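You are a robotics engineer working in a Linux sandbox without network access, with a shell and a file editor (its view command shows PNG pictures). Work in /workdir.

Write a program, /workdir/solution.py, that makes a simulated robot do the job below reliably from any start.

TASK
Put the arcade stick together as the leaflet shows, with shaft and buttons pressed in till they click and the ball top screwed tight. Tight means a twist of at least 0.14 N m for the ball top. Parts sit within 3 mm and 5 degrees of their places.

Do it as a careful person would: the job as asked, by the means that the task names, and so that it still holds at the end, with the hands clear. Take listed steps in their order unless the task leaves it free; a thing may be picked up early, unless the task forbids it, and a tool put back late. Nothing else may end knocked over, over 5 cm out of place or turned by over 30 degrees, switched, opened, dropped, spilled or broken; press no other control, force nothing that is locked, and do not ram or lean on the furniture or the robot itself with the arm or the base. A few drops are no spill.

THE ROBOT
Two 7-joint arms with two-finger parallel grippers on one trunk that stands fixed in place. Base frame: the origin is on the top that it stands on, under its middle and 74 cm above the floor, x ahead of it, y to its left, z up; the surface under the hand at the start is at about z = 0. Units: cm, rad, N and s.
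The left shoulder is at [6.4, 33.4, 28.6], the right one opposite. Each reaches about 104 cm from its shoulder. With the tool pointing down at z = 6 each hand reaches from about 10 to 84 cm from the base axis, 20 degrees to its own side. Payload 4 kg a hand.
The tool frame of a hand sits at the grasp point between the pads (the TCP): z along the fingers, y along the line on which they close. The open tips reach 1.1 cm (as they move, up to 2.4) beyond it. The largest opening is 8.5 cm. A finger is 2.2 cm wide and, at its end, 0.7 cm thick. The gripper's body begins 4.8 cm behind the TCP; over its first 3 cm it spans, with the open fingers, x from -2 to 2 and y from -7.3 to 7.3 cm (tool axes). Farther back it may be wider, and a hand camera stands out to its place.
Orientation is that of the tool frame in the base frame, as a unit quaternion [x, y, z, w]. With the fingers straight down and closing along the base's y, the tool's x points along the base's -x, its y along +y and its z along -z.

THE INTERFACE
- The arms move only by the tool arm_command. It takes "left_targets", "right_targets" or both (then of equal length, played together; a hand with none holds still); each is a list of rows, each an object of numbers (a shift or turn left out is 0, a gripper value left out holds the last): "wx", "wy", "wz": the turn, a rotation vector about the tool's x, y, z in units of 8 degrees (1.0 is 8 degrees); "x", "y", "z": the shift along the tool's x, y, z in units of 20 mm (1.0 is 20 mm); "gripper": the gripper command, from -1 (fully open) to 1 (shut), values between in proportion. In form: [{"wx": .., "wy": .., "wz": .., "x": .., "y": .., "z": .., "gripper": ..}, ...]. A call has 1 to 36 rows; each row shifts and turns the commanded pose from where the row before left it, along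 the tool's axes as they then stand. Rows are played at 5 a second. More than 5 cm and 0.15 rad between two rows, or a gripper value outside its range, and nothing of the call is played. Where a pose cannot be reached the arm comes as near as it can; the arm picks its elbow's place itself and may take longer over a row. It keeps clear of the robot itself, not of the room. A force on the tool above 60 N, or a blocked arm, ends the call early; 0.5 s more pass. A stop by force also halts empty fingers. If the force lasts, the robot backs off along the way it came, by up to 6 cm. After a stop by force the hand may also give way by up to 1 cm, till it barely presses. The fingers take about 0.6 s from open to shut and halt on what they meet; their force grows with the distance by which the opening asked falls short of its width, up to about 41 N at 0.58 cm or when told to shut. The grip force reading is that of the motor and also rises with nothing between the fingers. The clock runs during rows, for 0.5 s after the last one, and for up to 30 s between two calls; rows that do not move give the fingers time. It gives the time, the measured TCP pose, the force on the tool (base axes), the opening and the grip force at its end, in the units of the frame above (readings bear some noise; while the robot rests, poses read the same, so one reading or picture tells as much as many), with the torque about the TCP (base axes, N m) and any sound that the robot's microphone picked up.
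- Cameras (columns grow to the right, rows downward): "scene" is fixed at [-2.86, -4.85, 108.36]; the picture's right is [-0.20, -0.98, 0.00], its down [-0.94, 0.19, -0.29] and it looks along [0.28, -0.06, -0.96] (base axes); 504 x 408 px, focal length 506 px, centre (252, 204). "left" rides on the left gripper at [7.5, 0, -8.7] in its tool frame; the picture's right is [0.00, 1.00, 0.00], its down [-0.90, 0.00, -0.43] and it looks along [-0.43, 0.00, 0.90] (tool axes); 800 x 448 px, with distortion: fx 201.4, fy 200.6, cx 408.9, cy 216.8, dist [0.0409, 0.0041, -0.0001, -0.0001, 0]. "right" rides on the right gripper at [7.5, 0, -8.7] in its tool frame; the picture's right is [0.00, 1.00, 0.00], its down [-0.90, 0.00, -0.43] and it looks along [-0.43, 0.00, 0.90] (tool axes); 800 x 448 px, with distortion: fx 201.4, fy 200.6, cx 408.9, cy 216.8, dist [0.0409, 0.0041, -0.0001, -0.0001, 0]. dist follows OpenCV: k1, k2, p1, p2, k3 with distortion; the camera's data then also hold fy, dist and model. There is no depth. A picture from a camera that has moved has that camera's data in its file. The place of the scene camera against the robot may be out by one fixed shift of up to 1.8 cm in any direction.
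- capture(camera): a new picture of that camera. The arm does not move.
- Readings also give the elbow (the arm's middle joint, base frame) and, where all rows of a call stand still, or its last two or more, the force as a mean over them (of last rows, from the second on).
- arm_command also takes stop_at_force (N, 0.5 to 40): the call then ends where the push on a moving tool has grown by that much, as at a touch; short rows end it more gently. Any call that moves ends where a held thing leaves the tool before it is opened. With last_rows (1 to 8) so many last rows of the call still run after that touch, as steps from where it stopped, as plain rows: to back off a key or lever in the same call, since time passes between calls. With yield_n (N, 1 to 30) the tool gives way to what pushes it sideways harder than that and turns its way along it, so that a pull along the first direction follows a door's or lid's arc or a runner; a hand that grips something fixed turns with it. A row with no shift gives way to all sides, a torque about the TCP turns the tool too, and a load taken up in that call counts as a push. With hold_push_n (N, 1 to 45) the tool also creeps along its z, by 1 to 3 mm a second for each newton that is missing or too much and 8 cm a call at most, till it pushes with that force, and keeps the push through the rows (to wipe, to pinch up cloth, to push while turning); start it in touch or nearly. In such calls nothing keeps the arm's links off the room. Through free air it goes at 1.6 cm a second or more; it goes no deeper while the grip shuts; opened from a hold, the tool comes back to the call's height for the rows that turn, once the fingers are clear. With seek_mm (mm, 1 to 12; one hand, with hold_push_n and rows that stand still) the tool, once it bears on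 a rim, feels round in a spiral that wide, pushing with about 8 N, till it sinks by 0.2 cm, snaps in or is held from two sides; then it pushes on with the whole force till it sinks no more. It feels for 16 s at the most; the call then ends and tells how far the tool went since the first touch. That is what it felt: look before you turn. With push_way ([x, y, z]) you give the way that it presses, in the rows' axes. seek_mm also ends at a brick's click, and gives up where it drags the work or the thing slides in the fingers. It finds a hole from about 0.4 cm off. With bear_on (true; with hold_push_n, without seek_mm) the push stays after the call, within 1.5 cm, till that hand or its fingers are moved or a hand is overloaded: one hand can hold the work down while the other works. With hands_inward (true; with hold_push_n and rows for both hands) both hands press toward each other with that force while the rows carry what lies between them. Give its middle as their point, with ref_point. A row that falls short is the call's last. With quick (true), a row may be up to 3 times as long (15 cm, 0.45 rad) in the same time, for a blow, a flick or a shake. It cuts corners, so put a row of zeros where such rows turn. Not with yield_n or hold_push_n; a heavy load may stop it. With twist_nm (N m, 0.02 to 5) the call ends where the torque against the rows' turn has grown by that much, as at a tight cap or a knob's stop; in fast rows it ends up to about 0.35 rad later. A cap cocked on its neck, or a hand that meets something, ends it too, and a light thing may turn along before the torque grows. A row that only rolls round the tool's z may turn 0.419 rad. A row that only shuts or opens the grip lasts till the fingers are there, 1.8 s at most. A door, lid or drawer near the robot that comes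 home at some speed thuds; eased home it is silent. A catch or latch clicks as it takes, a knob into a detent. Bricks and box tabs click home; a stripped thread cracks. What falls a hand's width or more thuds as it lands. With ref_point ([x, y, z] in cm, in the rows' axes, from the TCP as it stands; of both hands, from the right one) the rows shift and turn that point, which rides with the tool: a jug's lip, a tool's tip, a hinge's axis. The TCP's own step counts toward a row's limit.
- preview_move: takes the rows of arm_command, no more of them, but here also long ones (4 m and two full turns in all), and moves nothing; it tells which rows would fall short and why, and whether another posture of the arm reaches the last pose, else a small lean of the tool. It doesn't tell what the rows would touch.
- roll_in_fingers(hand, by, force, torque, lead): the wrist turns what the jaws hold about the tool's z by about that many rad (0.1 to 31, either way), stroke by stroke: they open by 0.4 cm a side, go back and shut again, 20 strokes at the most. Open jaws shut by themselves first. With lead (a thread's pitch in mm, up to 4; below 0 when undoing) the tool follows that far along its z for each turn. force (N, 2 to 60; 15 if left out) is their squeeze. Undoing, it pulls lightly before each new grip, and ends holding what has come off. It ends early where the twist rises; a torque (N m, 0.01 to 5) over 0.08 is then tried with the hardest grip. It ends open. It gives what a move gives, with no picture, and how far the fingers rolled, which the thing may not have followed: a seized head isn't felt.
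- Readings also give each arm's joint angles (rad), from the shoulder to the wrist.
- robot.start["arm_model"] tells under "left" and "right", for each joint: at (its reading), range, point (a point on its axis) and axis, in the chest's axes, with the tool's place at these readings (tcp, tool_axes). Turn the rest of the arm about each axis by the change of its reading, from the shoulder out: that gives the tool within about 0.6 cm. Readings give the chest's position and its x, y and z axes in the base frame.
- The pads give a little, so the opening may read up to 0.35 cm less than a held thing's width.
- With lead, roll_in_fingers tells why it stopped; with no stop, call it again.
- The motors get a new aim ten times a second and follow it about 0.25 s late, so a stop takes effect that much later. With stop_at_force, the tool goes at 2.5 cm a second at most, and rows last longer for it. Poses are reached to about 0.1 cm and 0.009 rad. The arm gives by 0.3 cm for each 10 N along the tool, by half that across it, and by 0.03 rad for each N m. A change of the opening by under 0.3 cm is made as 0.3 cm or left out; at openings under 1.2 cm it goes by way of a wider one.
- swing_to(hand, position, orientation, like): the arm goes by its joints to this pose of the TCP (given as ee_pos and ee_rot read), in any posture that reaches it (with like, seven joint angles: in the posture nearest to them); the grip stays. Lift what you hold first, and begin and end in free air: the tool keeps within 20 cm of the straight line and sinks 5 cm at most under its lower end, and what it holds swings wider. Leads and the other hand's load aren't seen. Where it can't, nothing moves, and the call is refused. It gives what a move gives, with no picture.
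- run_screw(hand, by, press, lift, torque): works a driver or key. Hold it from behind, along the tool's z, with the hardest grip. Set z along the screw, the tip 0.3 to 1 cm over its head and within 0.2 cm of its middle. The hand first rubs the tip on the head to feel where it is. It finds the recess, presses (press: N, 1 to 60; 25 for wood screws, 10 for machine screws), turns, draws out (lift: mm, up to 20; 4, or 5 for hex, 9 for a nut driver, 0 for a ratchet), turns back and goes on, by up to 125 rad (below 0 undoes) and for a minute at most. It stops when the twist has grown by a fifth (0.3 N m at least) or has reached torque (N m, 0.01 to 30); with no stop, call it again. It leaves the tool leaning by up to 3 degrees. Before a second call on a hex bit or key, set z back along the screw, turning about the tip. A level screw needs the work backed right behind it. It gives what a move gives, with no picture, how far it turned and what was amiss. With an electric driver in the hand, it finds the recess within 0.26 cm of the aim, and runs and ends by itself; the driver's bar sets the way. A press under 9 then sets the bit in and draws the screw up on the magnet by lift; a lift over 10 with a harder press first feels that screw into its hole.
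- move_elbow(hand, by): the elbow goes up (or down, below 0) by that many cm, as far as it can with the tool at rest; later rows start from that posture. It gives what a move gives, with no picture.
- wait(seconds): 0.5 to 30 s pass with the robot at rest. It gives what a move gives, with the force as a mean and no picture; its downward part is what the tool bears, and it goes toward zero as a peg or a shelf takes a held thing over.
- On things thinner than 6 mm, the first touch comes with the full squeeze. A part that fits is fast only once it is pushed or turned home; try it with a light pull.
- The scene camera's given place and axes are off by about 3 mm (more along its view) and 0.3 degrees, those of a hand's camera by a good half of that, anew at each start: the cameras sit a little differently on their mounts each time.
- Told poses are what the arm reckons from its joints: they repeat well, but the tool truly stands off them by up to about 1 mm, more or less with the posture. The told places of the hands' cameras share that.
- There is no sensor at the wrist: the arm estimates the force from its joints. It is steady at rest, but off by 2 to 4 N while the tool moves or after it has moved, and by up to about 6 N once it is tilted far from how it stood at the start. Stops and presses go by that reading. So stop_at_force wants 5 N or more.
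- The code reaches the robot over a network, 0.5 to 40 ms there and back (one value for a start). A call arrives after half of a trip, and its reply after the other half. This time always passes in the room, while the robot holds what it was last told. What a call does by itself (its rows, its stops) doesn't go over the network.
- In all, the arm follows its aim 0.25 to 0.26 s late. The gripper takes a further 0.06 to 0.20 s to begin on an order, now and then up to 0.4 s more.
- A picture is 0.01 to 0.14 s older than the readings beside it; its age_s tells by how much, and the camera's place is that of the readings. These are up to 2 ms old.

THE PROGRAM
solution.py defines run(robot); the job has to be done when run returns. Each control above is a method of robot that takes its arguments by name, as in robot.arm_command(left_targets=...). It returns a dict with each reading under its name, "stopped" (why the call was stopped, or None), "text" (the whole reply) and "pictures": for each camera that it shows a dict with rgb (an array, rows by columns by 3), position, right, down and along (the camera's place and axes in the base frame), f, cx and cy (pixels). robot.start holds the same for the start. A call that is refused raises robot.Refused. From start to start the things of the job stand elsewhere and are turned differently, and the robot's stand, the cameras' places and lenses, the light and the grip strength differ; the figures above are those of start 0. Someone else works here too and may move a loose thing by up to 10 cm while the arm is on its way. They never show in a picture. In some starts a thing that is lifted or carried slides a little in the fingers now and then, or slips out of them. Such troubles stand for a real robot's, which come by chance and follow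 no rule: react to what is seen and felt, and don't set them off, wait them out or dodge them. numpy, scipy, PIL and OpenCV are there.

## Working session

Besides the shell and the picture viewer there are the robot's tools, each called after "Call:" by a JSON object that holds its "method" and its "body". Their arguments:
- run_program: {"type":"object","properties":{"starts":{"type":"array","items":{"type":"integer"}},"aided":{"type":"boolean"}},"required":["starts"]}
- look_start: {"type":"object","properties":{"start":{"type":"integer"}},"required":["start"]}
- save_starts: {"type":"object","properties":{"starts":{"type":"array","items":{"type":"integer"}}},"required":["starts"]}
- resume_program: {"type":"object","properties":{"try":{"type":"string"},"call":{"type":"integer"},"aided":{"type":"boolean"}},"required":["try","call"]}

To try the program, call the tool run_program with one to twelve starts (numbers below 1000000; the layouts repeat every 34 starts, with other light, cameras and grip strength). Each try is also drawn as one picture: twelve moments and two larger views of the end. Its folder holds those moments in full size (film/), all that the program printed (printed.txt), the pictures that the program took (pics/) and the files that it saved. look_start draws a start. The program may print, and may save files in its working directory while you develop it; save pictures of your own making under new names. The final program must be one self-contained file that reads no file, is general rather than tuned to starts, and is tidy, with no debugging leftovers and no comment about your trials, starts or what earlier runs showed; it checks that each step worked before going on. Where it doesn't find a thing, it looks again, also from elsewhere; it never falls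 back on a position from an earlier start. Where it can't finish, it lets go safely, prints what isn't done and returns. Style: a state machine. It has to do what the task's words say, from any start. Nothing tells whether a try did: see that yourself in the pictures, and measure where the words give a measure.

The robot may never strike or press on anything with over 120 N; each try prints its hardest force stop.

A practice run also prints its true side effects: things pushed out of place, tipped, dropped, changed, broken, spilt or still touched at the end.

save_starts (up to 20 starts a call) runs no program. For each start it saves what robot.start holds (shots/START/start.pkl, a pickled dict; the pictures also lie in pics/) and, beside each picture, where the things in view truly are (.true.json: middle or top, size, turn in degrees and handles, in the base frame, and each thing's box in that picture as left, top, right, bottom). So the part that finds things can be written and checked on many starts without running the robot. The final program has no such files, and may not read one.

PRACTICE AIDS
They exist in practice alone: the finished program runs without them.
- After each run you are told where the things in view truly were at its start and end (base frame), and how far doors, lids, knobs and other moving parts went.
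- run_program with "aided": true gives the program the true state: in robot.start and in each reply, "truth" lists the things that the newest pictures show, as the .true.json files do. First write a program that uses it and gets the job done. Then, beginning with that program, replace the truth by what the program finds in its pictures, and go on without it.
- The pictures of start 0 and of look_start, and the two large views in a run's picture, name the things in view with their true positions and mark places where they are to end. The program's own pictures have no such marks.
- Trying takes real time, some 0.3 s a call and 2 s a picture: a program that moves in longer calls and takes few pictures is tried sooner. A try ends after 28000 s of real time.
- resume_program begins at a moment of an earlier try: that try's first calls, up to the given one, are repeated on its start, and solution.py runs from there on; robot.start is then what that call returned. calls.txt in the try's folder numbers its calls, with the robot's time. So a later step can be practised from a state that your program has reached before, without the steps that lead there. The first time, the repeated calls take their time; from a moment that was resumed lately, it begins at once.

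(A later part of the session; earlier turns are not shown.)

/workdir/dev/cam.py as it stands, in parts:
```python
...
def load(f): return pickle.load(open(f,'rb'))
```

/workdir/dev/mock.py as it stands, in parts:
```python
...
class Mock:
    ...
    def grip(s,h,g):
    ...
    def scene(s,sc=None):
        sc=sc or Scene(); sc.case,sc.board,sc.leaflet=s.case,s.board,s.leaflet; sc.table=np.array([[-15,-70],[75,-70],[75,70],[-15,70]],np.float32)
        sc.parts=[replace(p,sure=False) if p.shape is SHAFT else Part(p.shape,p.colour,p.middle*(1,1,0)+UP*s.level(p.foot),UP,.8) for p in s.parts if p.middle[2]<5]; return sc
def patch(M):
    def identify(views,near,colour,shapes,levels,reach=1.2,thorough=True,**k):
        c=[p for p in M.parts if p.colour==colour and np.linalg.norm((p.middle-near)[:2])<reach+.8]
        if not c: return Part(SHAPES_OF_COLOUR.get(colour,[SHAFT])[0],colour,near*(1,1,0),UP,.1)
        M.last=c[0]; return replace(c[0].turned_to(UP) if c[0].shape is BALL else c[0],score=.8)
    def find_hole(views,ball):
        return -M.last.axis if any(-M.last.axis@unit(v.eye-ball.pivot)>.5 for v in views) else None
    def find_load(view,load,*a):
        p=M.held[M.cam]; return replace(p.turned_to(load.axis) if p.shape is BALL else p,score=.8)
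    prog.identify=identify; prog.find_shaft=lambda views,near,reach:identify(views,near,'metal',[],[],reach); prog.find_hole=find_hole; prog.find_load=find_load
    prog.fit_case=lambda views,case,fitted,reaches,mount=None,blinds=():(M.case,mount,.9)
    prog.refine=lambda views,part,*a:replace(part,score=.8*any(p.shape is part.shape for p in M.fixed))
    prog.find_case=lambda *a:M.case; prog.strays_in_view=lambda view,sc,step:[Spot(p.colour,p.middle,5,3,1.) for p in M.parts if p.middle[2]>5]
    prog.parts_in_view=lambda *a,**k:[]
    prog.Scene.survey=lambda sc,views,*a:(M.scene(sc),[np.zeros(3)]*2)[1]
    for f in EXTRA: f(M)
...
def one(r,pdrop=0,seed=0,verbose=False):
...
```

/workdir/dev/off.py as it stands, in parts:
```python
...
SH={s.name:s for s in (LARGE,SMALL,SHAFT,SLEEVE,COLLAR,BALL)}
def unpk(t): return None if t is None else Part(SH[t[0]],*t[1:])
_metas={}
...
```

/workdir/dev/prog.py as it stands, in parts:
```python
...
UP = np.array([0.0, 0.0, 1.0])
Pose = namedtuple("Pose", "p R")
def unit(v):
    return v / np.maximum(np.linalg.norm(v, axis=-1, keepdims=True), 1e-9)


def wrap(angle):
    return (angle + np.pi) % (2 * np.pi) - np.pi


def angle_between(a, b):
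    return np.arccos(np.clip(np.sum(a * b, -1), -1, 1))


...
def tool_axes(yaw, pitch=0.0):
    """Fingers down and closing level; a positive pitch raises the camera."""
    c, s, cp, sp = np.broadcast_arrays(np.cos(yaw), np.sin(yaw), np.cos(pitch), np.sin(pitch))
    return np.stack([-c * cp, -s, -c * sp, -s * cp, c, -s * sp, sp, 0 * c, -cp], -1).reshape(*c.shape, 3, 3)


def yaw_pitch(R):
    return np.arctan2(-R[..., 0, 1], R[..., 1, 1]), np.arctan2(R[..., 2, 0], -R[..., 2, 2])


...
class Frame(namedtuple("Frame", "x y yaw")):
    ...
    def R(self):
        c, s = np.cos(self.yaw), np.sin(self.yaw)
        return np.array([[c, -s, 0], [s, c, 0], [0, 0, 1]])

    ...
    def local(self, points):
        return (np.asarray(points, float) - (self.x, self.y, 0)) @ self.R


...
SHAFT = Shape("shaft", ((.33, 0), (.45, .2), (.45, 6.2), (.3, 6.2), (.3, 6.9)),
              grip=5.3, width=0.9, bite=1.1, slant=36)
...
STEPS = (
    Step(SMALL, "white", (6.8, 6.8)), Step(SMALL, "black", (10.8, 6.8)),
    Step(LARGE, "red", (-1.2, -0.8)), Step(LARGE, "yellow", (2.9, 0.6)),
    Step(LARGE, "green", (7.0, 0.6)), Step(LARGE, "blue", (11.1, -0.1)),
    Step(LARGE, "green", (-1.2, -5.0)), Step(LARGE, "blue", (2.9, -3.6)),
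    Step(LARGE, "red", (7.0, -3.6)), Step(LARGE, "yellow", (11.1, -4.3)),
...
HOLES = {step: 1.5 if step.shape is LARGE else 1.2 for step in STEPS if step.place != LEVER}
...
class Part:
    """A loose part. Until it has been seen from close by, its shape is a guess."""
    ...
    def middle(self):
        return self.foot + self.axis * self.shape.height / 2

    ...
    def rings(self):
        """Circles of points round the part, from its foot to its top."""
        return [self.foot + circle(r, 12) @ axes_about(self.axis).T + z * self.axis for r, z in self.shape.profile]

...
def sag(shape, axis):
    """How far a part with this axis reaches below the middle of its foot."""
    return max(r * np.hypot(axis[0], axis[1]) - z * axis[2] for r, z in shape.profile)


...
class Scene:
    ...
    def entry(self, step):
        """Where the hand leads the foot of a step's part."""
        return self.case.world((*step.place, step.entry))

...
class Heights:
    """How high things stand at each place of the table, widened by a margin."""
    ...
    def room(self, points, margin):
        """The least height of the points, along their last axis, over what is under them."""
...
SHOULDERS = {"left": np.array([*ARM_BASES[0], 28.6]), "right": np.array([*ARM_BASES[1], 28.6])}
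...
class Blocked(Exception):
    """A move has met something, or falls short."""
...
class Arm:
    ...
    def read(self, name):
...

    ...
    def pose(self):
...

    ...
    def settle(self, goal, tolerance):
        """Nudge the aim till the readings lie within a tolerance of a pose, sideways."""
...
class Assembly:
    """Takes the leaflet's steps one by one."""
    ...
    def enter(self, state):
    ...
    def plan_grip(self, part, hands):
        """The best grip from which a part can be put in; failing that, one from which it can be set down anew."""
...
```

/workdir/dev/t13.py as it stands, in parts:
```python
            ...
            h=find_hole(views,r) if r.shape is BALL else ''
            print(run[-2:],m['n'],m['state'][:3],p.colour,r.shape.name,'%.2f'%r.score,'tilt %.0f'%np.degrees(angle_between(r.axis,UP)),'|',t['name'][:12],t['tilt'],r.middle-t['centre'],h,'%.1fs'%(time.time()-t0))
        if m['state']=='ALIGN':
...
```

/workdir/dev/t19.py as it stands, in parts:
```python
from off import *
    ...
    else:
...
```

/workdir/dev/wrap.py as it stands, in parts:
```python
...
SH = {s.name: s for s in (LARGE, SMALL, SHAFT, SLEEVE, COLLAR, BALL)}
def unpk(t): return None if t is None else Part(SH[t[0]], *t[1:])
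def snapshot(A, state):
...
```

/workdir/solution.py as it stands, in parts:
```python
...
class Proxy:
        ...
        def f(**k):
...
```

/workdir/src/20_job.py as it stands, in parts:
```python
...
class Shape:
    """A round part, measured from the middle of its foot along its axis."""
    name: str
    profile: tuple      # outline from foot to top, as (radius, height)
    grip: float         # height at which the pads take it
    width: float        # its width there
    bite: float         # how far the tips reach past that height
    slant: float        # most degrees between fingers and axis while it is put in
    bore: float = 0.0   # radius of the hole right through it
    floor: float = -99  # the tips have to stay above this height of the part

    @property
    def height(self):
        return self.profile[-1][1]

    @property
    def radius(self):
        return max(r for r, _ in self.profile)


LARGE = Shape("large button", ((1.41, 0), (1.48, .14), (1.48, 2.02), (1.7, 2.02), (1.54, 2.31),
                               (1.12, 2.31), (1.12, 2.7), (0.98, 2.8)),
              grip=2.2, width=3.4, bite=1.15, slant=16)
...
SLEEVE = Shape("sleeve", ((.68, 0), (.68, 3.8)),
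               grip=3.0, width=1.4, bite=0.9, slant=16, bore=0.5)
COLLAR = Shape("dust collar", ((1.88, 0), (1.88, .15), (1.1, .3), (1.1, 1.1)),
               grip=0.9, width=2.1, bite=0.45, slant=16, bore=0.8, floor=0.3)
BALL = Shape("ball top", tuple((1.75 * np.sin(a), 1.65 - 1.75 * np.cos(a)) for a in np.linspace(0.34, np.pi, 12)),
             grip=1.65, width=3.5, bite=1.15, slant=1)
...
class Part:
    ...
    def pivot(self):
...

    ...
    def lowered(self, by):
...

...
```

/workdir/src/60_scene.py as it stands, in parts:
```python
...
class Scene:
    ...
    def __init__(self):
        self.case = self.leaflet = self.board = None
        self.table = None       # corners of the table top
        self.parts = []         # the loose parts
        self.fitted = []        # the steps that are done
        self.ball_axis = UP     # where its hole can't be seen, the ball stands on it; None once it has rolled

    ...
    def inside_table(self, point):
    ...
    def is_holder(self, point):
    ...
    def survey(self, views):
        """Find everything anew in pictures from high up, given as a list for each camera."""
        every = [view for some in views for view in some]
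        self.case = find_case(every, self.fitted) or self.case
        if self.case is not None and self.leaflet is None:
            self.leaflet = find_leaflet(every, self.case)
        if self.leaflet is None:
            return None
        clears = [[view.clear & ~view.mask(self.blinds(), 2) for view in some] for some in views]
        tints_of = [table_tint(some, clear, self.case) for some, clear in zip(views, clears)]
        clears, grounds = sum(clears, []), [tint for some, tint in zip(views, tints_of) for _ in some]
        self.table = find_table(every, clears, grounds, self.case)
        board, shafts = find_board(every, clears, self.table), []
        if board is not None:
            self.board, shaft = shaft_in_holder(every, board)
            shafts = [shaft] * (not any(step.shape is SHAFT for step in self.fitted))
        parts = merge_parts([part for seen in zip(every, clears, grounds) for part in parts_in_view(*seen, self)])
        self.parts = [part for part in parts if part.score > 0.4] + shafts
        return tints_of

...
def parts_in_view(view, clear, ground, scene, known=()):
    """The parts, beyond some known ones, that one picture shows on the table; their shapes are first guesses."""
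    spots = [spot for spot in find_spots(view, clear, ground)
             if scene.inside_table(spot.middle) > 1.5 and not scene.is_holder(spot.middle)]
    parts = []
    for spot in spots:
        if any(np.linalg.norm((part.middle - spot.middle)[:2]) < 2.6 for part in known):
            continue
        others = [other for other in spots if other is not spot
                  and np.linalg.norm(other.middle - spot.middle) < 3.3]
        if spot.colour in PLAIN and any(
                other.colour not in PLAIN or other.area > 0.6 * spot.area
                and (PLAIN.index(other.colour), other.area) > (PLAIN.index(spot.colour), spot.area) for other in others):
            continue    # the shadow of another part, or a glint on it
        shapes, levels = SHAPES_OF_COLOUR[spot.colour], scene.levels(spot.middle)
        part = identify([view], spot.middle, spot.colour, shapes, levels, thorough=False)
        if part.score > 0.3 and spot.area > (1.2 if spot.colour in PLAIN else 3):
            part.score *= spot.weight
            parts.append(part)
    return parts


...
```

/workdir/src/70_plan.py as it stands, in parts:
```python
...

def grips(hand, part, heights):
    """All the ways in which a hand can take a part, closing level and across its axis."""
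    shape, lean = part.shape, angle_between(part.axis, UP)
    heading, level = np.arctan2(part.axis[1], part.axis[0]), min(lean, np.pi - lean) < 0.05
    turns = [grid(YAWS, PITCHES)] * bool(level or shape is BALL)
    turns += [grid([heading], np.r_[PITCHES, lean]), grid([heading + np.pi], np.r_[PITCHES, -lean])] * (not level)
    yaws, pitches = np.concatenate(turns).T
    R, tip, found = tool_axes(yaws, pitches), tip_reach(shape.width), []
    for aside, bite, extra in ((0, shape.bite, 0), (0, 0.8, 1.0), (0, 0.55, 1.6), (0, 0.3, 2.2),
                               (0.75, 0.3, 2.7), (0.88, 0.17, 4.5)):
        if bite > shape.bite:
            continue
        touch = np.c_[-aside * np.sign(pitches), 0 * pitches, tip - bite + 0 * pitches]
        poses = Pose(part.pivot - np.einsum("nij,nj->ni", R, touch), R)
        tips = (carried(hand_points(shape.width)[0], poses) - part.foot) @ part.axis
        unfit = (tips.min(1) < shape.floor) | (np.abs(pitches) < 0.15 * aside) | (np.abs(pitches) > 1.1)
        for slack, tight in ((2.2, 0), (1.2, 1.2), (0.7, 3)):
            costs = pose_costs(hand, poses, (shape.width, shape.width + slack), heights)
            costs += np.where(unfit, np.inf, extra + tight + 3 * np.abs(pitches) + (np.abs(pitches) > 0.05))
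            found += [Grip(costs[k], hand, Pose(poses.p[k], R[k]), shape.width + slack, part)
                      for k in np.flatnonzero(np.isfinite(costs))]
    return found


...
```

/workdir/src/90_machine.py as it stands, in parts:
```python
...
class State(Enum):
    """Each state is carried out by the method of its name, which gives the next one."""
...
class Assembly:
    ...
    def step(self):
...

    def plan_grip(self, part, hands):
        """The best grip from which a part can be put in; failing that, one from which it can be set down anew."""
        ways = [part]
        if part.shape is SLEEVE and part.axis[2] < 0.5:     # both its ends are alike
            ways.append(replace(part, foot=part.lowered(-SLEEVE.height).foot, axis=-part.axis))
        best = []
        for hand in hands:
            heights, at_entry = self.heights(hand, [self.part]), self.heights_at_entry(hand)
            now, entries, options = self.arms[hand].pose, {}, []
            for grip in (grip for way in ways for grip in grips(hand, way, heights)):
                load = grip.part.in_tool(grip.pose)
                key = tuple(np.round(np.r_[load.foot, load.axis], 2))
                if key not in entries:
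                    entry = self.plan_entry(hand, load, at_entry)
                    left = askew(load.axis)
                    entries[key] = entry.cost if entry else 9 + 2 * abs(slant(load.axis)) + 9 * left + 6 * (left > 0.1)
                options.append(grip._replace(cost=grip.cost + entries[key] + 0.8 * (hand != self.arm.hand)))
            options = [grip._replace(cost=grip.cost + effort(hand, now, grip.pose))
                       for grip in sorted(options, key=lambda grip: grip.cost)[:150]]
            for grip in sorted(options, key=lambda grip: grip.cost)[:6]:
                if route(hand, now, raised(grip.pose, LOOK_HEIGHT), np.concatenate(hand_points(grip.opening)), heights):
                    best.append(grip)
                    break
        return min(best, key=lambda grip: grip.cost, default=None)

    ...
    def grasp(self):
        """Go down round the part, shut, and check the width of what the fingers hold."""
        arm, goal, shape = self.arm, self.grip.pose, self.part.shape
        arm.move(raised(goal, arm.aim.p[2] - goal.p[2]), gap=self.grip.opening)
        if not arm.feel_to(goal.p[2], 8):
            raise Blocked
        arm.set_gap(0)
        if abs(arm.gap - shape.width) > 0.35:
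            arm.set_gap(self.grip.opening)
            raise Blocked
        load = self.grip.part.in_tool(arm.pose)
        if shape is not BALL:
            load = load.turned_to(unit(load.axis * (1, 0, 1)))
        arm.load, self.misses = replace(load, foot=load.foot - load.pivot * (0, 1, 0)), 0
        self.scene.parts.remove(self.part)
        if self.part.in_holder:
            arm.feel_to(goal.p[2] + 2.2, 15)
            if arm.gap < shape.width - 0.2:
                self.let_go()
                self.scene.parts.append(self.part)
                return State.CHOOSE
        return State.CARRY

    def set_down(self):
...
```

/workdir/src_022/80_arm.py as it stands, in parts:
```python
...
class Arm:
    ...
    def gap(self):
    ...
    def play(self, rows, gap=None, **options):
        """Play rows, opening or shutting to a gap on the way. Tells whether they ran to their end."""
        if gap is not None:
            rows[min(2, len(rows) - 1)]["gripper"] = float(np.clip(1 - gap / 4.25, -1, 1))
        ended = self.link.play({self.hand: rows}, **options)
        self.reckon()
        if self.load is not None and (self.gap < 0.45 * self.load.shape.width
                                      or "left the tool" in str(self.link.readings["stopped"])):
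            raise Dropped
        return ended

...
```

```bash
cd /workdir; cat > dev/ed.py <<'E'
def edit(p,*pairs):
    p='/workdir/'+p; s=open(p).read()
    for a,b in pairs:
        assert s.count(a)==1,(p,a,s.count(a)); s=s.replace(a,b)
    open(p,'w').write(s)
def between(p,a,b,new):
    p='/workdir/'+p; s=open(p).read(); i=s.index(a); j=s.index(b,i+1); open(p,'w').write(s[:i]+new+s[j:])
E
cd dev; python - <<'E'
from ed import *
edit('src/60_scene.py',
 ("        self.ball_axis = UP ","        self.shaft_taken = False\n        self.ball_axis = UP "),
 ("shafts = [shaft] * (not any(step.shape is SHAFT for step in self.fitted))","shafts = [shaft] * (not self.shaft_taken)"),
 ("             if scene.inside_table(spot.middle) > 1.5 and not scene.is_holder(spot.middle)]",
  "             if scene.inside_table(spot.middle) > 1.5 and not scene.is_holder(spot.middle)\n             and (spot.colour != \"metal\" or scene.shaft_taken and len(scene.fitted) == len(HOLES))]"))
edit('src/90_machine.py',
 ('''                self.scene.parts.append(self.part)
                return State.CHOOSE
''','''                self.scene.parts.append(self.part)
                return State.CHOOSE
            self.scene.shaft_taken = True
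'''))
edit('dev/mock.py',("any(p.shape is part.shape for p in M.fixed)","any(p.shape is part.shape and np.linalg.norm((p.foot-part.foot)[:2])<.5 for p in M.fixed)"))
E
sed -n '/^def one/,$p' mock.py | cut -c1-250; python t19.py 022 | cut -c1-200 | grep -v "miss \[\] extra \[\]"
```

```text
def one(r,pdrop=0,seed=0,verbose=False):
    M=Mock(r,pdrop,seed)
    if not M.complete: return print(r,'incomplete truth')
    patch(M); A=Assembly(M); st=State.START; trail=[]; t0=time.time(); out=io.StringIO()
    try:
        with contextlib.redirect_stdout(out):
            while st is not State.DONE:
                if verbose or st.name in ('RECOVER','SET_DOWN','GIVE_UP','SURVEY','SEEK'): trail.append('%d%s'%(len(A.scene.fitted),st.name[:3].lower()))
                st=A.enter(st)
    except Exception: print(traceback.format_exc()[-600:])
    print(r,'OK ' if len(M.fixed)==14 else 'BAD',len(M.fixed),'t%.0f strain %.2f cpu %.0f'%(M.t,M.worst,time.time()-t0),M.drops,' '.join(trail)[:2000 if verbose else 150],out.getvalue()[:70].strip() if len(M.fixed)<14 else '',flush=True)
    return M,A
if __name__=='__main__':
    for r in sys.argv[2:]: one(int(r),float(sys.argv[1]))
022_start7 shaft 0.5 s0.42 miss [] extra [('black', [27.0, -22.0], np.float64(0.4))]
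```

```bash
cd /workdir/dev; cat > t29.py <<'E'
import mock,sys,traceback
from mock import *
import prog
orig=prog.Assembly.recover; n=[0]
oe=prog.Blocked.__init__
def init(s,*a):
    n[0]+=1
    if n[0]<3: print('BLOCKED at',[(f.name,f.lineno) for f in traceback.extract_stack()[-4:-1]],file=sys.stderr)
prog.Blocked.__init__=init
for r in sys.argv[2:]:
    n[0]=0; M,A=one(int(r),float(sys.argv[1]))
    if len(M.fixed)<14:
        st=A.step; print([(p.colour,p.shape.name,p.middle,p.axis,A.scene.case.local(p.middle),A.scene.leaflet.local(p.middle)) for p in M.parts if p.colour==st.colour and p.shape is st.shape]); print(A.grip and (A.grip.pose.p,np.degrees(yaw_pitch(A.grip.pose.R)),A.grip.cost))
E
python t29.py 0.4 1 3 5 6 9 2>&1 | cut -c1-420
```

```text
1 BAD 6 t466 strain 0.94 cpu 19 ['large@0/0', 'large@83/0', 'large@180/0'] 0sur 4set 4see 4sur 4see 4sur 4set 4see 4sur 4set 4set 6sur 6sur 6see 6sur 6sur 6see 6sur 6sur 6see 6sur 6giv Stopping: too many tries to survey
Not done: green large button, blue
BLOCKED at [('one', 107), ('enter', 1491), ('grasp', 1761)]
BLOCKED at [('one', 107), ('enter', 1491), ('grasp', 1761)]
[('green', 'large button', array([ 41.75, -32.33,   1.62]), array([0.79, 0.61, 0.12]), array([18.73,  8.25,  1.62]), array([ 24.33, -11.28,   1.62]))]
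None
3 BAD 11 t750 strain 1.07 cpu 43 ['small@0/0', 'large@0/6', 'sleeve@90/6'] 0sur 1see 1sur 7see 8set 11see 11rec 11rec 11rec 11rec 11rec 11rec 11rec 11rec 11rec 11rec 11rec 11rec 11rec 11rec 11rec 11rec 11rec 11rec 11rec 11rec Stopping: too many tries to choose
Not done: black sleeve, black dust
[('black', 'sleeve', array([34.44, 16.95,  6.48]), array([-0.93,  0.38,  0.  ]), array([-10.55,   0.94,   6.48]), array([-11.28, -16.69,   6.48]))]
(array([35.8 , 16.39,  8.58]), array([157.71, -10.  ]), np.float64(144.40994095009086))
5 BAD 1 t469 strain 0.99 cpu 17 ['small@83/6', 'small@83/6', 'small@83/0', 'small@83/0', 'small@0/0', 'small@83/6', 'small@83/0', 'small@83/0', 'small@83/0', 'small@83/0'] 0sur 1see 1set 1see 1set 1see 1sur 1set 1see 1sur 1set 1see 1sur 1see 1set 1see 1sur 1set 1see 1sur 1set 1see 1sur 1set 1see 1sur 1giv Stopping: too many tries to survey
Not done: black small button, red l
[('black', 'small button', array([47.52, 42.64,  1.32]), array([-0.72, -0.69,  0.12]), array([-36.24,  14.02,   1.32]), array([-36.3 ,  -4.67,   1.32]))]
(array([42.5 , 57.5 ,  3.43]), array([-45.,   0.]), np.float64(0.23152904800926735))
6 OK  14 t558 strain 0.98 cpu 35 ['small@83/6', 'small@0/0', 'large@180/6', 'large@0/0'] 0sur 0see 0set 0see 0sur 2set 4see 4set 4set 9set 9see 9sur 
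9 BAD 13 t1060 strain 1.01 cpu 56 ['small@83/0', 'small@83/0', 'small@83/0', 'small@83/0', 'large@83/6', 'large@0/0', 'shaft@90/6', 'ball@108/0', 'ball@85/0', 'ball@149/0', 'ball@25/0', 'ball@27/0', 'ball@84/0', 'ball@102/0'] 0sur 0see 0sur 0set 1see 1sur 1set 1see 1sur 1set 1see 1sur 1set 8see 8set 8see 8sur 10see 10set 13see 13sur 13set 13set 13set 13set 13see 13sur 13set Stopping: too many tries to survey
Not done: red ball top
[('red', 'ball top', array([ 50.39, -38.23,   1.73]), array([-0.74,  0.64, -0.2 ]), array([44.63, 16.89,  1.73]), array([44.63, -2.14,  1.73]))]
(array([ 47.34, -57.87,   2.82]), array([-120.,    0.]), np.float64(0.24432158740455698))
```

```bash
cd /workdir/dev; sed -n 35,47p mock.py | cut -c1-260; cat > t30.py <<'E'
import mock,sys
from mock import *
import prog,collections
rng=np.random.default_rng(1); R=collections.defaultdict(list); bad=[]
for r in (0,1,3,5,8,9,12,14):
    M=Mock(r,0,0); patch(M); A=Assembly(M); st=State.START
    while st is not State.CHOOSE: st=A.enter(st)
    sc=A.scene; allp=list(sc.parts)
    for k in range(14):
        step=STEPS[rng.choice([2,3,4,5,6,7,8,9,0,1,11,12,13,10])]; i=STEPS.index(step); sc.fitted=list(STEPS[:i]); ps=list(allp)
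        for d in STEPS[:i+1]: src=next(p for p in ps if p.colour==d.colour and p.shape is d.shape); ps.remove(src)
        sc.parts=ps; H=Heights(sc,Pose(np.array([47.,-99,99]),tool_axes(0.))); dst=sc.entry(step)
        for _ in range(200):
            q=M.settle(Part(step.shape,step.colour,src.foot+(dst-src.foot)*rng.random()+rng.normal(0,5,3),unit(rng.normal(0,1,3)+.5*UP),.8,True))
            if H.room(np.concatenate(q.rings())[None],0.2)[0]>-.25: break
        sc.parts=ps+[q]; A.part=q; g=A.plan_grip(q,SHOULDERS); R[step.shape.name].append(g is not None)
        if g is None: print(r,step.shape.name,q.middle.round(1),'tilt %.0f'%np.degrees(angle_between(q.axis,UP)),'case',sc.case.local(q.middle)[:2].round(1),'ax',(q.axis@sc.case.R).round(1),'near %.1f'%min([np.linalg.norm((p.middle-q.middle)[:2]) for p in ps]+[99]),flush=True)
print({k:(sum(v),len(v)) for k,v in R.items()})
E
python t30.py
```

```text
    def grip(s,h,g):
        P=s.pose[h]
        if s.held[h] is not None:
            if g>s.gap[h]+.2:
                p=s.held[h].in_base(P); s.held[h]=None; st=STEPS[len(s.fixed)]; seat=s.case.world((*st.place,st.foot))
                if np.linalg.norm((p.foot-seat)[:2])<.3 and p.axis[2]>.99: assert p.shape is st.shape and st.colour in (None,p.colour); s.fixed.append(p)
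                else: s.parts.append(s.settle(p))
            else: return
        elif g<s.gap[h]:
            for p in s.parts:
                q=p.in_tool(P); w=[p.shape.width]+([2*p.shape.radius] if p.shape is COLLAR and p.axis[2]<0 else [])
                if abs(q.pivot[0])<1.3 and abs(q.pivot[1])<1 and -1<q.pivot[2]<3.2 and g<w[-1]<s.gap[h]: s.parts.remove(p); s.held[h]=q; s.gap[h]=w[-1]-.05; return
        s.gap[h]=g
0 large button [ 32.5 -20.9   1.6] tilt 83 case [17.3 -1. ] ax [ 0.2 -1.   0.1] near 20.7
0 large button [20.5 -6.3  1.6] tilt 83 case [  2.7 -13. ] ax [0.9 0.4 0.1] near 24.7
1 large button [ 23.5 -30.8   1.6] tilt 83 case [ 17.2 -10. ] ax [0.6 0.8 0.1] near 6.1
1 large button [ 45.9 -29.    1.6] tilt 83 case [15.4 12.4] ax [ 0.6 -0.8  0.1] near 4.5
3 dust collar [47.2 17.8  0.6] tilt 180 case [-11.4  13.7] ax [ 0. -0. -1.] near 11.4
5 shaft [41.2 35.8  1.5] tilt 90 case [-29.4   7.7] ax [-0.9  0.3  0. ] near 13.4
8 dust collar [34.6 26.4  1.1] tilt 145 case [-20.    1.1] ax [ 0.4  0.4 -0.8] near 6.2
8 dust collar [16.5 33.7  1.1] tilt 145 case [-27.3 -17. ] ax [-0.5 -0.3 -0.8] near 13.5
12 small button [ 45.5 -20.8   1.3] tilt 83 case [12.2 12. ] ax [-0.2 -1.   0.1] near 13.3
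12 shaft [41.6 20.2  1.5] tilt 90 case [-28.8   8.1] ax [-0.7 -0.7  0. ] near 0.3
12 large button [ 31.2 -26.3   1.6] tilt 83 case [17.7 -2.3] ax [0.2 1.  0.1] near 5.4
12 large button [ 32.8 -27.    1.6] tilt 83 case [18.4 -0.7] ax [-0.6 -0.8  0.1] near 44.7
14 dust collar [31.1 17.8  2.1] tilt 145 case [-31.4  -2.4] ax [ 0.3  0.5 -0.8] near 18.6
14 large button [ 20.5 -25.8   1.6] tilt 83 case [ 12.2 -13. ] ax [-1.   0.1  0.1] near 19.1
{'large button': (59, 66), 'small button': (20, 21), 'ball top': (5, 5), 'dust collar': (2, 6), 'shaft': (7, 9), 'sleeve': (5, 5)}
```

```bash
cd /workdir/dev; python - <<'E'
from ed import *
edit('src/20_job.py',
 ("    floor: float = -99  # the tips have to stay above this height of the part\n","    floor: float = -99  # the tips have to stay above this height of the part\n    play: float = 0.35  # how far the fingers' gap may differ from the width\n"),
 ("BALL = Shape(","BY_RIM = replace(COLLAR, grip=0.08, width=3.75, bite=0.55, slant=-99, floor=-99)\nBALL = Shape("))
edit('src/70_plan.py',
 ('''def grips(hand, part, heights):''','''def guises(part):
    """The forms in which a part may be taken, in groups; the last resort is to haul it elsewhere as a mere lump."""
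    if part.shape is SLEEVE and part.axis[2] < 0.5:     # both its ends are alike
        yield [part, replace(part, foot=part.lowered(-SLEEVE.height).foot, axis=-part.axis)]
    elif part.shape is COLLAR and part.axis[2] < 0.5:
        yield [part, replace(part, shape=BY_RIM)]
    else:
        yield [part]
    if abs(part.axis[2]) < 0.99 and part.shape is not BALL:
        half = sag(part.shape, part.axis) + part.middle[2] - part.foot[2]
        lump = Shape("lump", ((0.4, 0), (0.4, 2 * half)), grip=half, width=3.6, bite=0.8, slant=-99, play=3.0)
        yield [replace(part, shape=lump, foot=part.middle - half * UP, axis=UP)]


def grips(hand, part, heights):'''))
edit('src/80_arm.py',
 ('''        if self.load is not None and (self.gap < 0.45 * self.load.shape.width
                                      or "left the tool" in str(self.link.readings["stopped"])):
''','''        if self.load is not None and (self.gap < 0.4 or "left the tool" in str(self.link.readings["stopped"])):
'''))
between('src/90_machine.py','    def plan_grip(self','        best = []\n','''    def plan_grip(self, part, hands):
        return next(filter(None, (self.best_grip(ways, hands) for ways in guises(part))), None)

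    def best_grip(self, ways, hands):
        """The best grip from which a part can be put in; failing that, one from which it can be set down anew."""
''')
edit('src/90_machine.py',
 ("        arm, goal, shape = self.arm, self.grip.pose, self.part.shape\n","        arm, goal, shape = self.arm, self.grip.pose, self.grip.part.shape\n"),
 ("abs(arm.gap - shape.width) > 0.35:","abs(arm.gap - shape.width) > shape.play:"),
 ("        self.scene.parts.remove(self.part)\n        if self.part.in_holder","        self.scene.parts.remove(self.part)\n        self.visits[State.SURVEY] = self.visits[State.SEEK] = 0\n        if self.part.in_holder"),
 ("key = tuple(np.round(np.r_[load.foot, load.axis], 2))","key = (load.shape, *np.round(np.r_[load.foot, load.axis], 2))"))
edit('dev/mock.py',("if abs(q.pivot[0])<1.3 and abs(q.pivot[1])<1 and -1<q.pivot[2]<3.2 and g<w[-1]<s.gap[h]:","if any(abs(x[0])<1.3 and abs(x[1])<1 and -1<x[2]<3.2 for x in (q.pivot,q.middle,2*q.middle-q.pivot)) and g<w[-1]<s.gap[h]:"))
edit('dev/wrap.py',("def unpk(t): return None if t is None else Part(SH[t[0]], *t[1:])","def unpk(t): return None if t is None else Part(SH.get(t[0], LARGE), *t[1:])"))
edit('dev/off.py',("Part(SH[t[0]],*t[1:])","Part(SH.get(t[0],LARGE),*t[1:])"))
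E
python t30.py; python t29.py 0.25 1 3 5 6 9 12 14 2>&1 | cut -c1-330
```

```text
12 shaft [41.6 20.2  1.5] tilt 90 case [-28.8   8.1] ax [-0.7 -0.7  0. ] near 0.3
{'large button': (66, 66), 'small button': (21, 21), 'ball top': (5, 5), 'dust collar': (6, 6), 'shaft': (8, 9), 'sleeve': (5, 5)}
1 OK  14 t489 strain 0.94 cpu 29 ['large@0/0', 'large@180/0'] 0sur 4set 4see 4sur 6set 6see 6sur 6set 6set 
3 OK  14 t745 strain 1.04 cpu 54 ['small@0/0', 'dust@145/0', 'dust@0/6', 'ball@79/6', 'ball@137/6', 'ball@137/6', 'ball@41/6'] 0sur 1see 1sur 8set 12see 12sur 12set 12see 13see 13set 13see 13set 13see 13set 13see 13set 13set 13set 13set 13set 
5 BAD 13 t1502 strain 1.11 cpu 83 ['small@83/6', 'small@83/6', 'small@83/0', 'small@83/0', 'small@0/0', 'large@83/0', 'large@83/6', 'large@0/0', 'ball@67/6', 'ball@69/0', 'ball@89/0', 'ball@124/0', 'ball@145/0', 'ball@26/0', 'ball@63/0', 'ball@39/0', 'ball@79/0', 'ball@136/0', 'ball@0/0', 'ball@142/0', 'ball@84/0'] 0sur 1see 1se
Not done: red ball top
[('red', 'ball top', array([ 47.35, -58.85,   1.77]), array([-0.09, -0.8 ,  0.6 ]), array([65.25, 13.85,  1.77]), array([65.18, -6.62,  1.77]))]
(array([ 47.61, -56.81,   2.57]), array([-105.,  -45.]), np.float64(31.035819202755683))
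6 OK  14 t558 strain 0.98 cpu 44 ['small@83/6', 'small@0/0', 'large@180/6', 'large@0/0'] 0sur 0see 0set 0see 0sur 2set 4see 4set 4set 9set 9see 9sur 
9 OK  14 t720 strain 1.04 cpu 42 ['small@83/0', 'small@83/0', 'small@83/0', 'small@83/0', 'large@83/0', 'dust@145/6'] 0sur 0see 0sur 0set 0set 0see 0sur 0set 0see 0sur 0set 0see 0sur 0set 8see 8sur 8set 8set 12see 12set 12set 
12 OK  14 t618 strain 0.93 cpu 45 ['small@83/6', 'large@83/6', 'large@83/0', 'large@0/6', 'large@83/0', 'large@83/6', 'shaft@90/6'] 0sur 0see 0set 5see 5set 5see 5sur 6see 7set 7see 7sur 7set 8see 8set 10see 10set 
14 OK  14 t701 strain 1.10 cpu 43 ['large@83/0', 'large@0/0', 'large@83/0', 'large@83/0', 'large@83/0', 'large@0/0', 'large@83/6'] 0sur 6see 6sur 6set 6see 6sur 6see 6sur 6set 7set 7see 7sur 7set 7see 7sur 7set 7see 7sur 8set 9see 9set 
```

```bash
cd /workdir; ls; wc -l src/*; cat dev/wrap.py; cat build.py
```

```text
build.py
dev
lay.png
m.png
m0.png
m1.png
m2.png
pics
runs
shots
solution.py
src
src_019
src_022
start0
truth.py
  103 src/10_head.py
  172 src/20_job.py
   95 src/30_view.py
  180 src/40_fixed.py
  297 src/50_parts.py
  232 src/60_scene.py
  193 src/70_plan.py
  170 src/80_arm.py
  548 src/90_machine.py
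 1990 total
# ---- development wrapper
import pickle, time, traceback, base64, io
np.set_printoptions(precision=2, suppress=True, linewidth=200)
RESUME = None
SEED = 0
STOP_AFTER = 99
SKIP_TO = 0
DROP = 0.0
LATE = 0.5
class Proxy:
    def __init__(s, robot):
        s.r = robot; s.start = robot.start; s.Refused = robot.Refused; s.n = 0; s.log = open('log.txt', 'w', buffering=1)
        s.dropped = []; s.rng = np.random.default_rng(int(abs(sum(robot.start['left_ee_pos'])) * 1000) + SEED); s.truth = robot.start.get('truth'); s.metas = []; s.A = None; s.state = ''; s.clock = robot.start.get('clock', 0)
    def say(s, *a): print(*a, file=s.log)
    def __getattr__(s, name):
        def f(**k):
            if name == 'arm_command' and DROP and s.state in ('CARRY', 'SET_DOWN') and s.A.arm.load is not None and len(k) == 1 and len(s.dropped) < 8:
                rows = list(k.values())[0]; step = len(s.A.scene.fitted)
                if 8 < len(rows) < 32 and s.dropped.count(step) < 1 and s.rng.random() < DROP:
                    at = len(rows) - int(s.rng.integers(1, 6)) if s.rng.random() < LATE else int(s.rng.integers(2, len(rows) - 1))
                    rows += [{'x': 0.0} for _ in range(5)]; rows[at]['gripper'] = float(1 - (s.A.arm.gap + 0.9) / 4.25); rows[at + 3]['gripper'] = 1.0
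                    s.dropped.append(step); s.say('  INJECT row %d of %d' % (at, len(rows) - 5))
            try: r = getattr(s.r, name)(**k)
            except s.Refused as e: s.say('  REFUSED', name, e); raise
            s.n += 1
            if name == 'preview_move':
                if 'every row' not in r['text']: s.say('  %d preview n%d' % (s.n, len(list(k.values())[0])), r['text'][:200])
                return r
            if r.get('truth') is not None and name == 'capture': s.truth = r['truth']
            if name == 'capture':
                arm = s.A.arms[k['camera']]; p = r['pictures'][k['camera']]
                s.metas.append(dict(n=s.n, state=s.state, hand=arm.hand, tool=tuple(arm.pose), gap=arm.gap, mount=arm.mount.copy(), truth=r.get('truth'),
                    cam={a: b for a, b in p.items() if a != 'rgb'}, load=pk(arm.load), part=pk(s.A.part), fitted=len(s.A.scene.fitted), case=s.A.scene.case and tuple(s.A.scene.case), ground=arm.ground,
                    board=s.A.scene.board and tuple(s.A.scene.board)))
                s.say('  %d capture %s' % (s.n, arm.hand)); return r
            s.clock = r.get('clock', s.clock)
            hs = [h for h in ('left', 'right') if h + '_targets' in k or k.get('hand') == h] or [s.A.arm.hand]
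            ex = [x for x in r['text'].split('\n') if x and not x.startswith(('stops so far', 'left_', 'right_', 'chest', 'clock', 'left joints', 'right joints', 'truth'))]
            o = {a: b for a, b in k.items() if not a.endswith('targets') and a not in ('hand', 'position', 'orientation', 'like', 'push_way')}
            for h in hs:
                R = Rotation.from_quat(r[h + '_ee_rot']).as_matrix(); y, p = np.degrees(yaw_pitch(R))
                s.say('  %d %.1f %s %s n%d p%s y%.1f/%.1f/%.1f F%s g%.2f q%s' % (s.n, s.clock, name[:4], h[0], len(k.get(h + '_targets', ())), np.array(r[h + '_ee_pos']), y, p, np.degrees(R[2, 1]),
                      np.round(r[h + '_contact_force']).astype(int), r[h + '_finger_gap'], np.round(r[h + '_joint angles'], 1)), o or '', ' | '.join(ex)[:330])
            return r
        return f
def pk(p): return None if p is None else (p.shape.name, p.colour, p.foot.copy(), p.axis.copy(), float(p.score), p.sure)
SH = {s.name: s for s in (LARGE, SMALL, SHAFT, SLEEVE, COLLAR, BALL)}
def unpk(t): return None if t is None else Part(SH.get(t[0], LARGE), *t[1:])
def snapshot(A, state):
    sc = A.scene
    return dict(state=state.name, case=sc.case and tuple(sc.case), leaflet=sc.leaflet and tuple(sc.leaflet), board=sc.board and tuple(sc.board), table=sc.table, parts=[pk(p) for p in sc.parts], fitted=len(sc.fitted),
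        arms={h: (a.mount, a.calibrated, a.ground, pk(a.load), tuple(a.aim)) for h, a in A.arms.items()}, hand=A.arm.hand, part=pk(A.part), part_i=sc.parts.index(A.part) if A.part in sc.parts else None,
        grip=A.grip and (A.grip.cost, A.grip.hand, tuple(A.grip.pose), A.grip.opening, pk(A.grip.part)), aim_at=A.aim_at and tuple(A.aim_at))
def restore(A, d):
    sc = A.scene
    sc.case, sc.leaflet, sc.board = (d[k] and Frame(*d[k]) for k in ('case', 'leaflet', 'board')); sc.table = d['table']; sc.parts = [unpk(p) for p in d['parts']]; sc.fitted = list(STEPS[:d['fitted']])
    for h, (m, c, g, l, aim) in d['arms'].items(): a = A.arms[h]; a.mount, a.calibrated, a.ground, a.load, a.aim = m, c, g, unpk(l), Pose(*aim)
    A.arm = A.arms[d['hand']]; A.part = sc.parts[d['part_i']] if d['part_i'] is not None else unpk(d['part'])
    A.grip = d['grip'] and Grip(d['grip'][0], d['grip'][1], Pose(*d['grip'][2]), d['grip'][3], unpk(d['grip'][4])); A.aim_at = d['aim_at'] and Pose(*d['aim_at'])
    return State[d['state']]
def near_truth(px, part):
    T = [t for t in px.truth or () if part.shape.name.split()[-1] in t['name'] or np.linalg.norm(np.subtract(t['centre'], part.middle)) < 1.5]
    if not T: return ''
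    t = min(T, key=lambda t: np.linalg.norm(np.subtract(t['centre'], part.middle)))
    return '~ %s err%s tilt %s' % (t['name'], part.middle - t['centre'], t['tilt'])
def show(p): return '%s %s mid%s ax%s s%.2f' % (p.colour, p.shape.name, p.middle, p.axis, p.score)
def run(robot):
    px = Proxy(robot); A = px.A = Assembly(px); state = State.START; snaps = {}; t0 = time.time(); trail = []
    if RESUME: d = pickle.loads(base64.b64decode(RESUME)); state = restore(A, d); px.n = d['n']
    G = globals()
    def spy(name, fmt):
        f = G[name]
        def g(*a, **k):
            t = time.process_time(); r = f(*a, **k); m = fmt(r, a, k)
            if m: px.say('    %s: %s (%.2fs)' % (name, m, time.process_time() - t))
            return r
        G[name] = g
    def case_err(c):
        T = [t for t in px.truth or () if 'case' in t['name']]
        return '%s %.2f' % (np.array(c[:2]), np.degrees(c[2])) + (' true %s %s' % (T[0]['centre'][:2], T[0]['yaw']) if T else '')
    spy('identify', lambda r, a, k: k.get('thorough', True) and show(r) + near_truth(px, r))
    spy('strays_in_view', lambda r, a, k: str([(s.middle.round(1).tolist(), round(float(s.area), 1)) for s in r]) if r else '')
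    spy('find_shaft', lambda r, a, k: show(r) + near_truth(px, r))
    spy('find_load', lambda r, a, k: 'foot %s->%s slant %.1f->%.1f s%.2f %s' % (a[1].foot, r.foot, np.degrees(slant(a[1].axis)), np.degrees(slant(r.axis)), r.score, near_truth(px, r.in_base(a[0].tool))))
    spy('refine', lambda r, a, k: a[3] is SEATED and 'seated s%.2f dz %.2f %s' % (r.score, r.foot[2] - a[1].foot[2], near_truth(px, r)))
    spy('fit_case', lambda r, a, k: '%s met %.2f %s' % (case_err(r[0]), r[2], '' if r[1] is None else np.r_[r[1][:3], np.degrees(r[1][3:])]))
    try:
        while state is not State.DONE and len(A.scene.fitted) < STOP_AFTER:
            px.state = state.name; snaps[px.n] = dict(snapshot(A, state), n=px.n); k = len(A.scene.fitted)
            px.say('%s step %d call %d t=%.0f' % (state.name, k, px.n, px.clock))
            if state.name in ('RECOVER', 'SET_DOWN', 'GIVE_UP', 'SURVEY', 'SEEK', 'LOST') or A.visits[state] >= 1 + A.visits[State.SET_DOWN]: trail.append('%d%s' % (k, state.name[:3].lower()))
            old = state; state = A.enter(state)
            if old is State.SURVEY and len(A.scene.fitted) < SKIP_TO: A.scene.fitted = list(STEPS[:SKIP_TO])
            if old is State.SURVEY: px.say('    parts:', '; '.join('%s %s %s %.1f' % (p.colour, p.shape.name, p.middle[:2].round(), p.score) for p in A.scene.parts))
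            if old.name in ('CHOOSE', 'INSPECT', 'AIM') and A.grip and state.name in ('INSPECT', 'AIM', 'GRASP'): px.say('    grip %s cost %.1f p%s yp%s open %.1f' % (A.grip.hand, A.grip.cost, A.grip.pose.p, np.degrees(yaw_pitch(A.grip.pose.R)).round(), A.grip.opening))
            if old is State.ALIGN: px.say('    aim', A.aim_at.p)
    except Exception: tb = traceback.format_exc(); px.say(tb); print(tb[-200:])
    print('fitted', len(A.scene.fitted), 'sim %.0f real %.0f' % (px.clock, time.time() - t0), ' '.join(trail)[:300])
    pickle.dump((px.metas, snaps), open('meta.pkl', 'wb'))
import glob,sys
def source(): return ''.join(open(f).read() for f in sorted(glob.glob('/workdir/src/*.py'))).rstrip()+'\n'
if __name__=='__main__':
    s=source(); open('/workdir/dev/prog.py','w').write(s)
    if len(sys.argv)>1:
        extra=''.join('\n\n'+open(f'/workdir/dev/{n}.py').read() for n in sys.argv[1:] if n!='final')
        open('/workdir/solution.py','w').write(s+extra)
```

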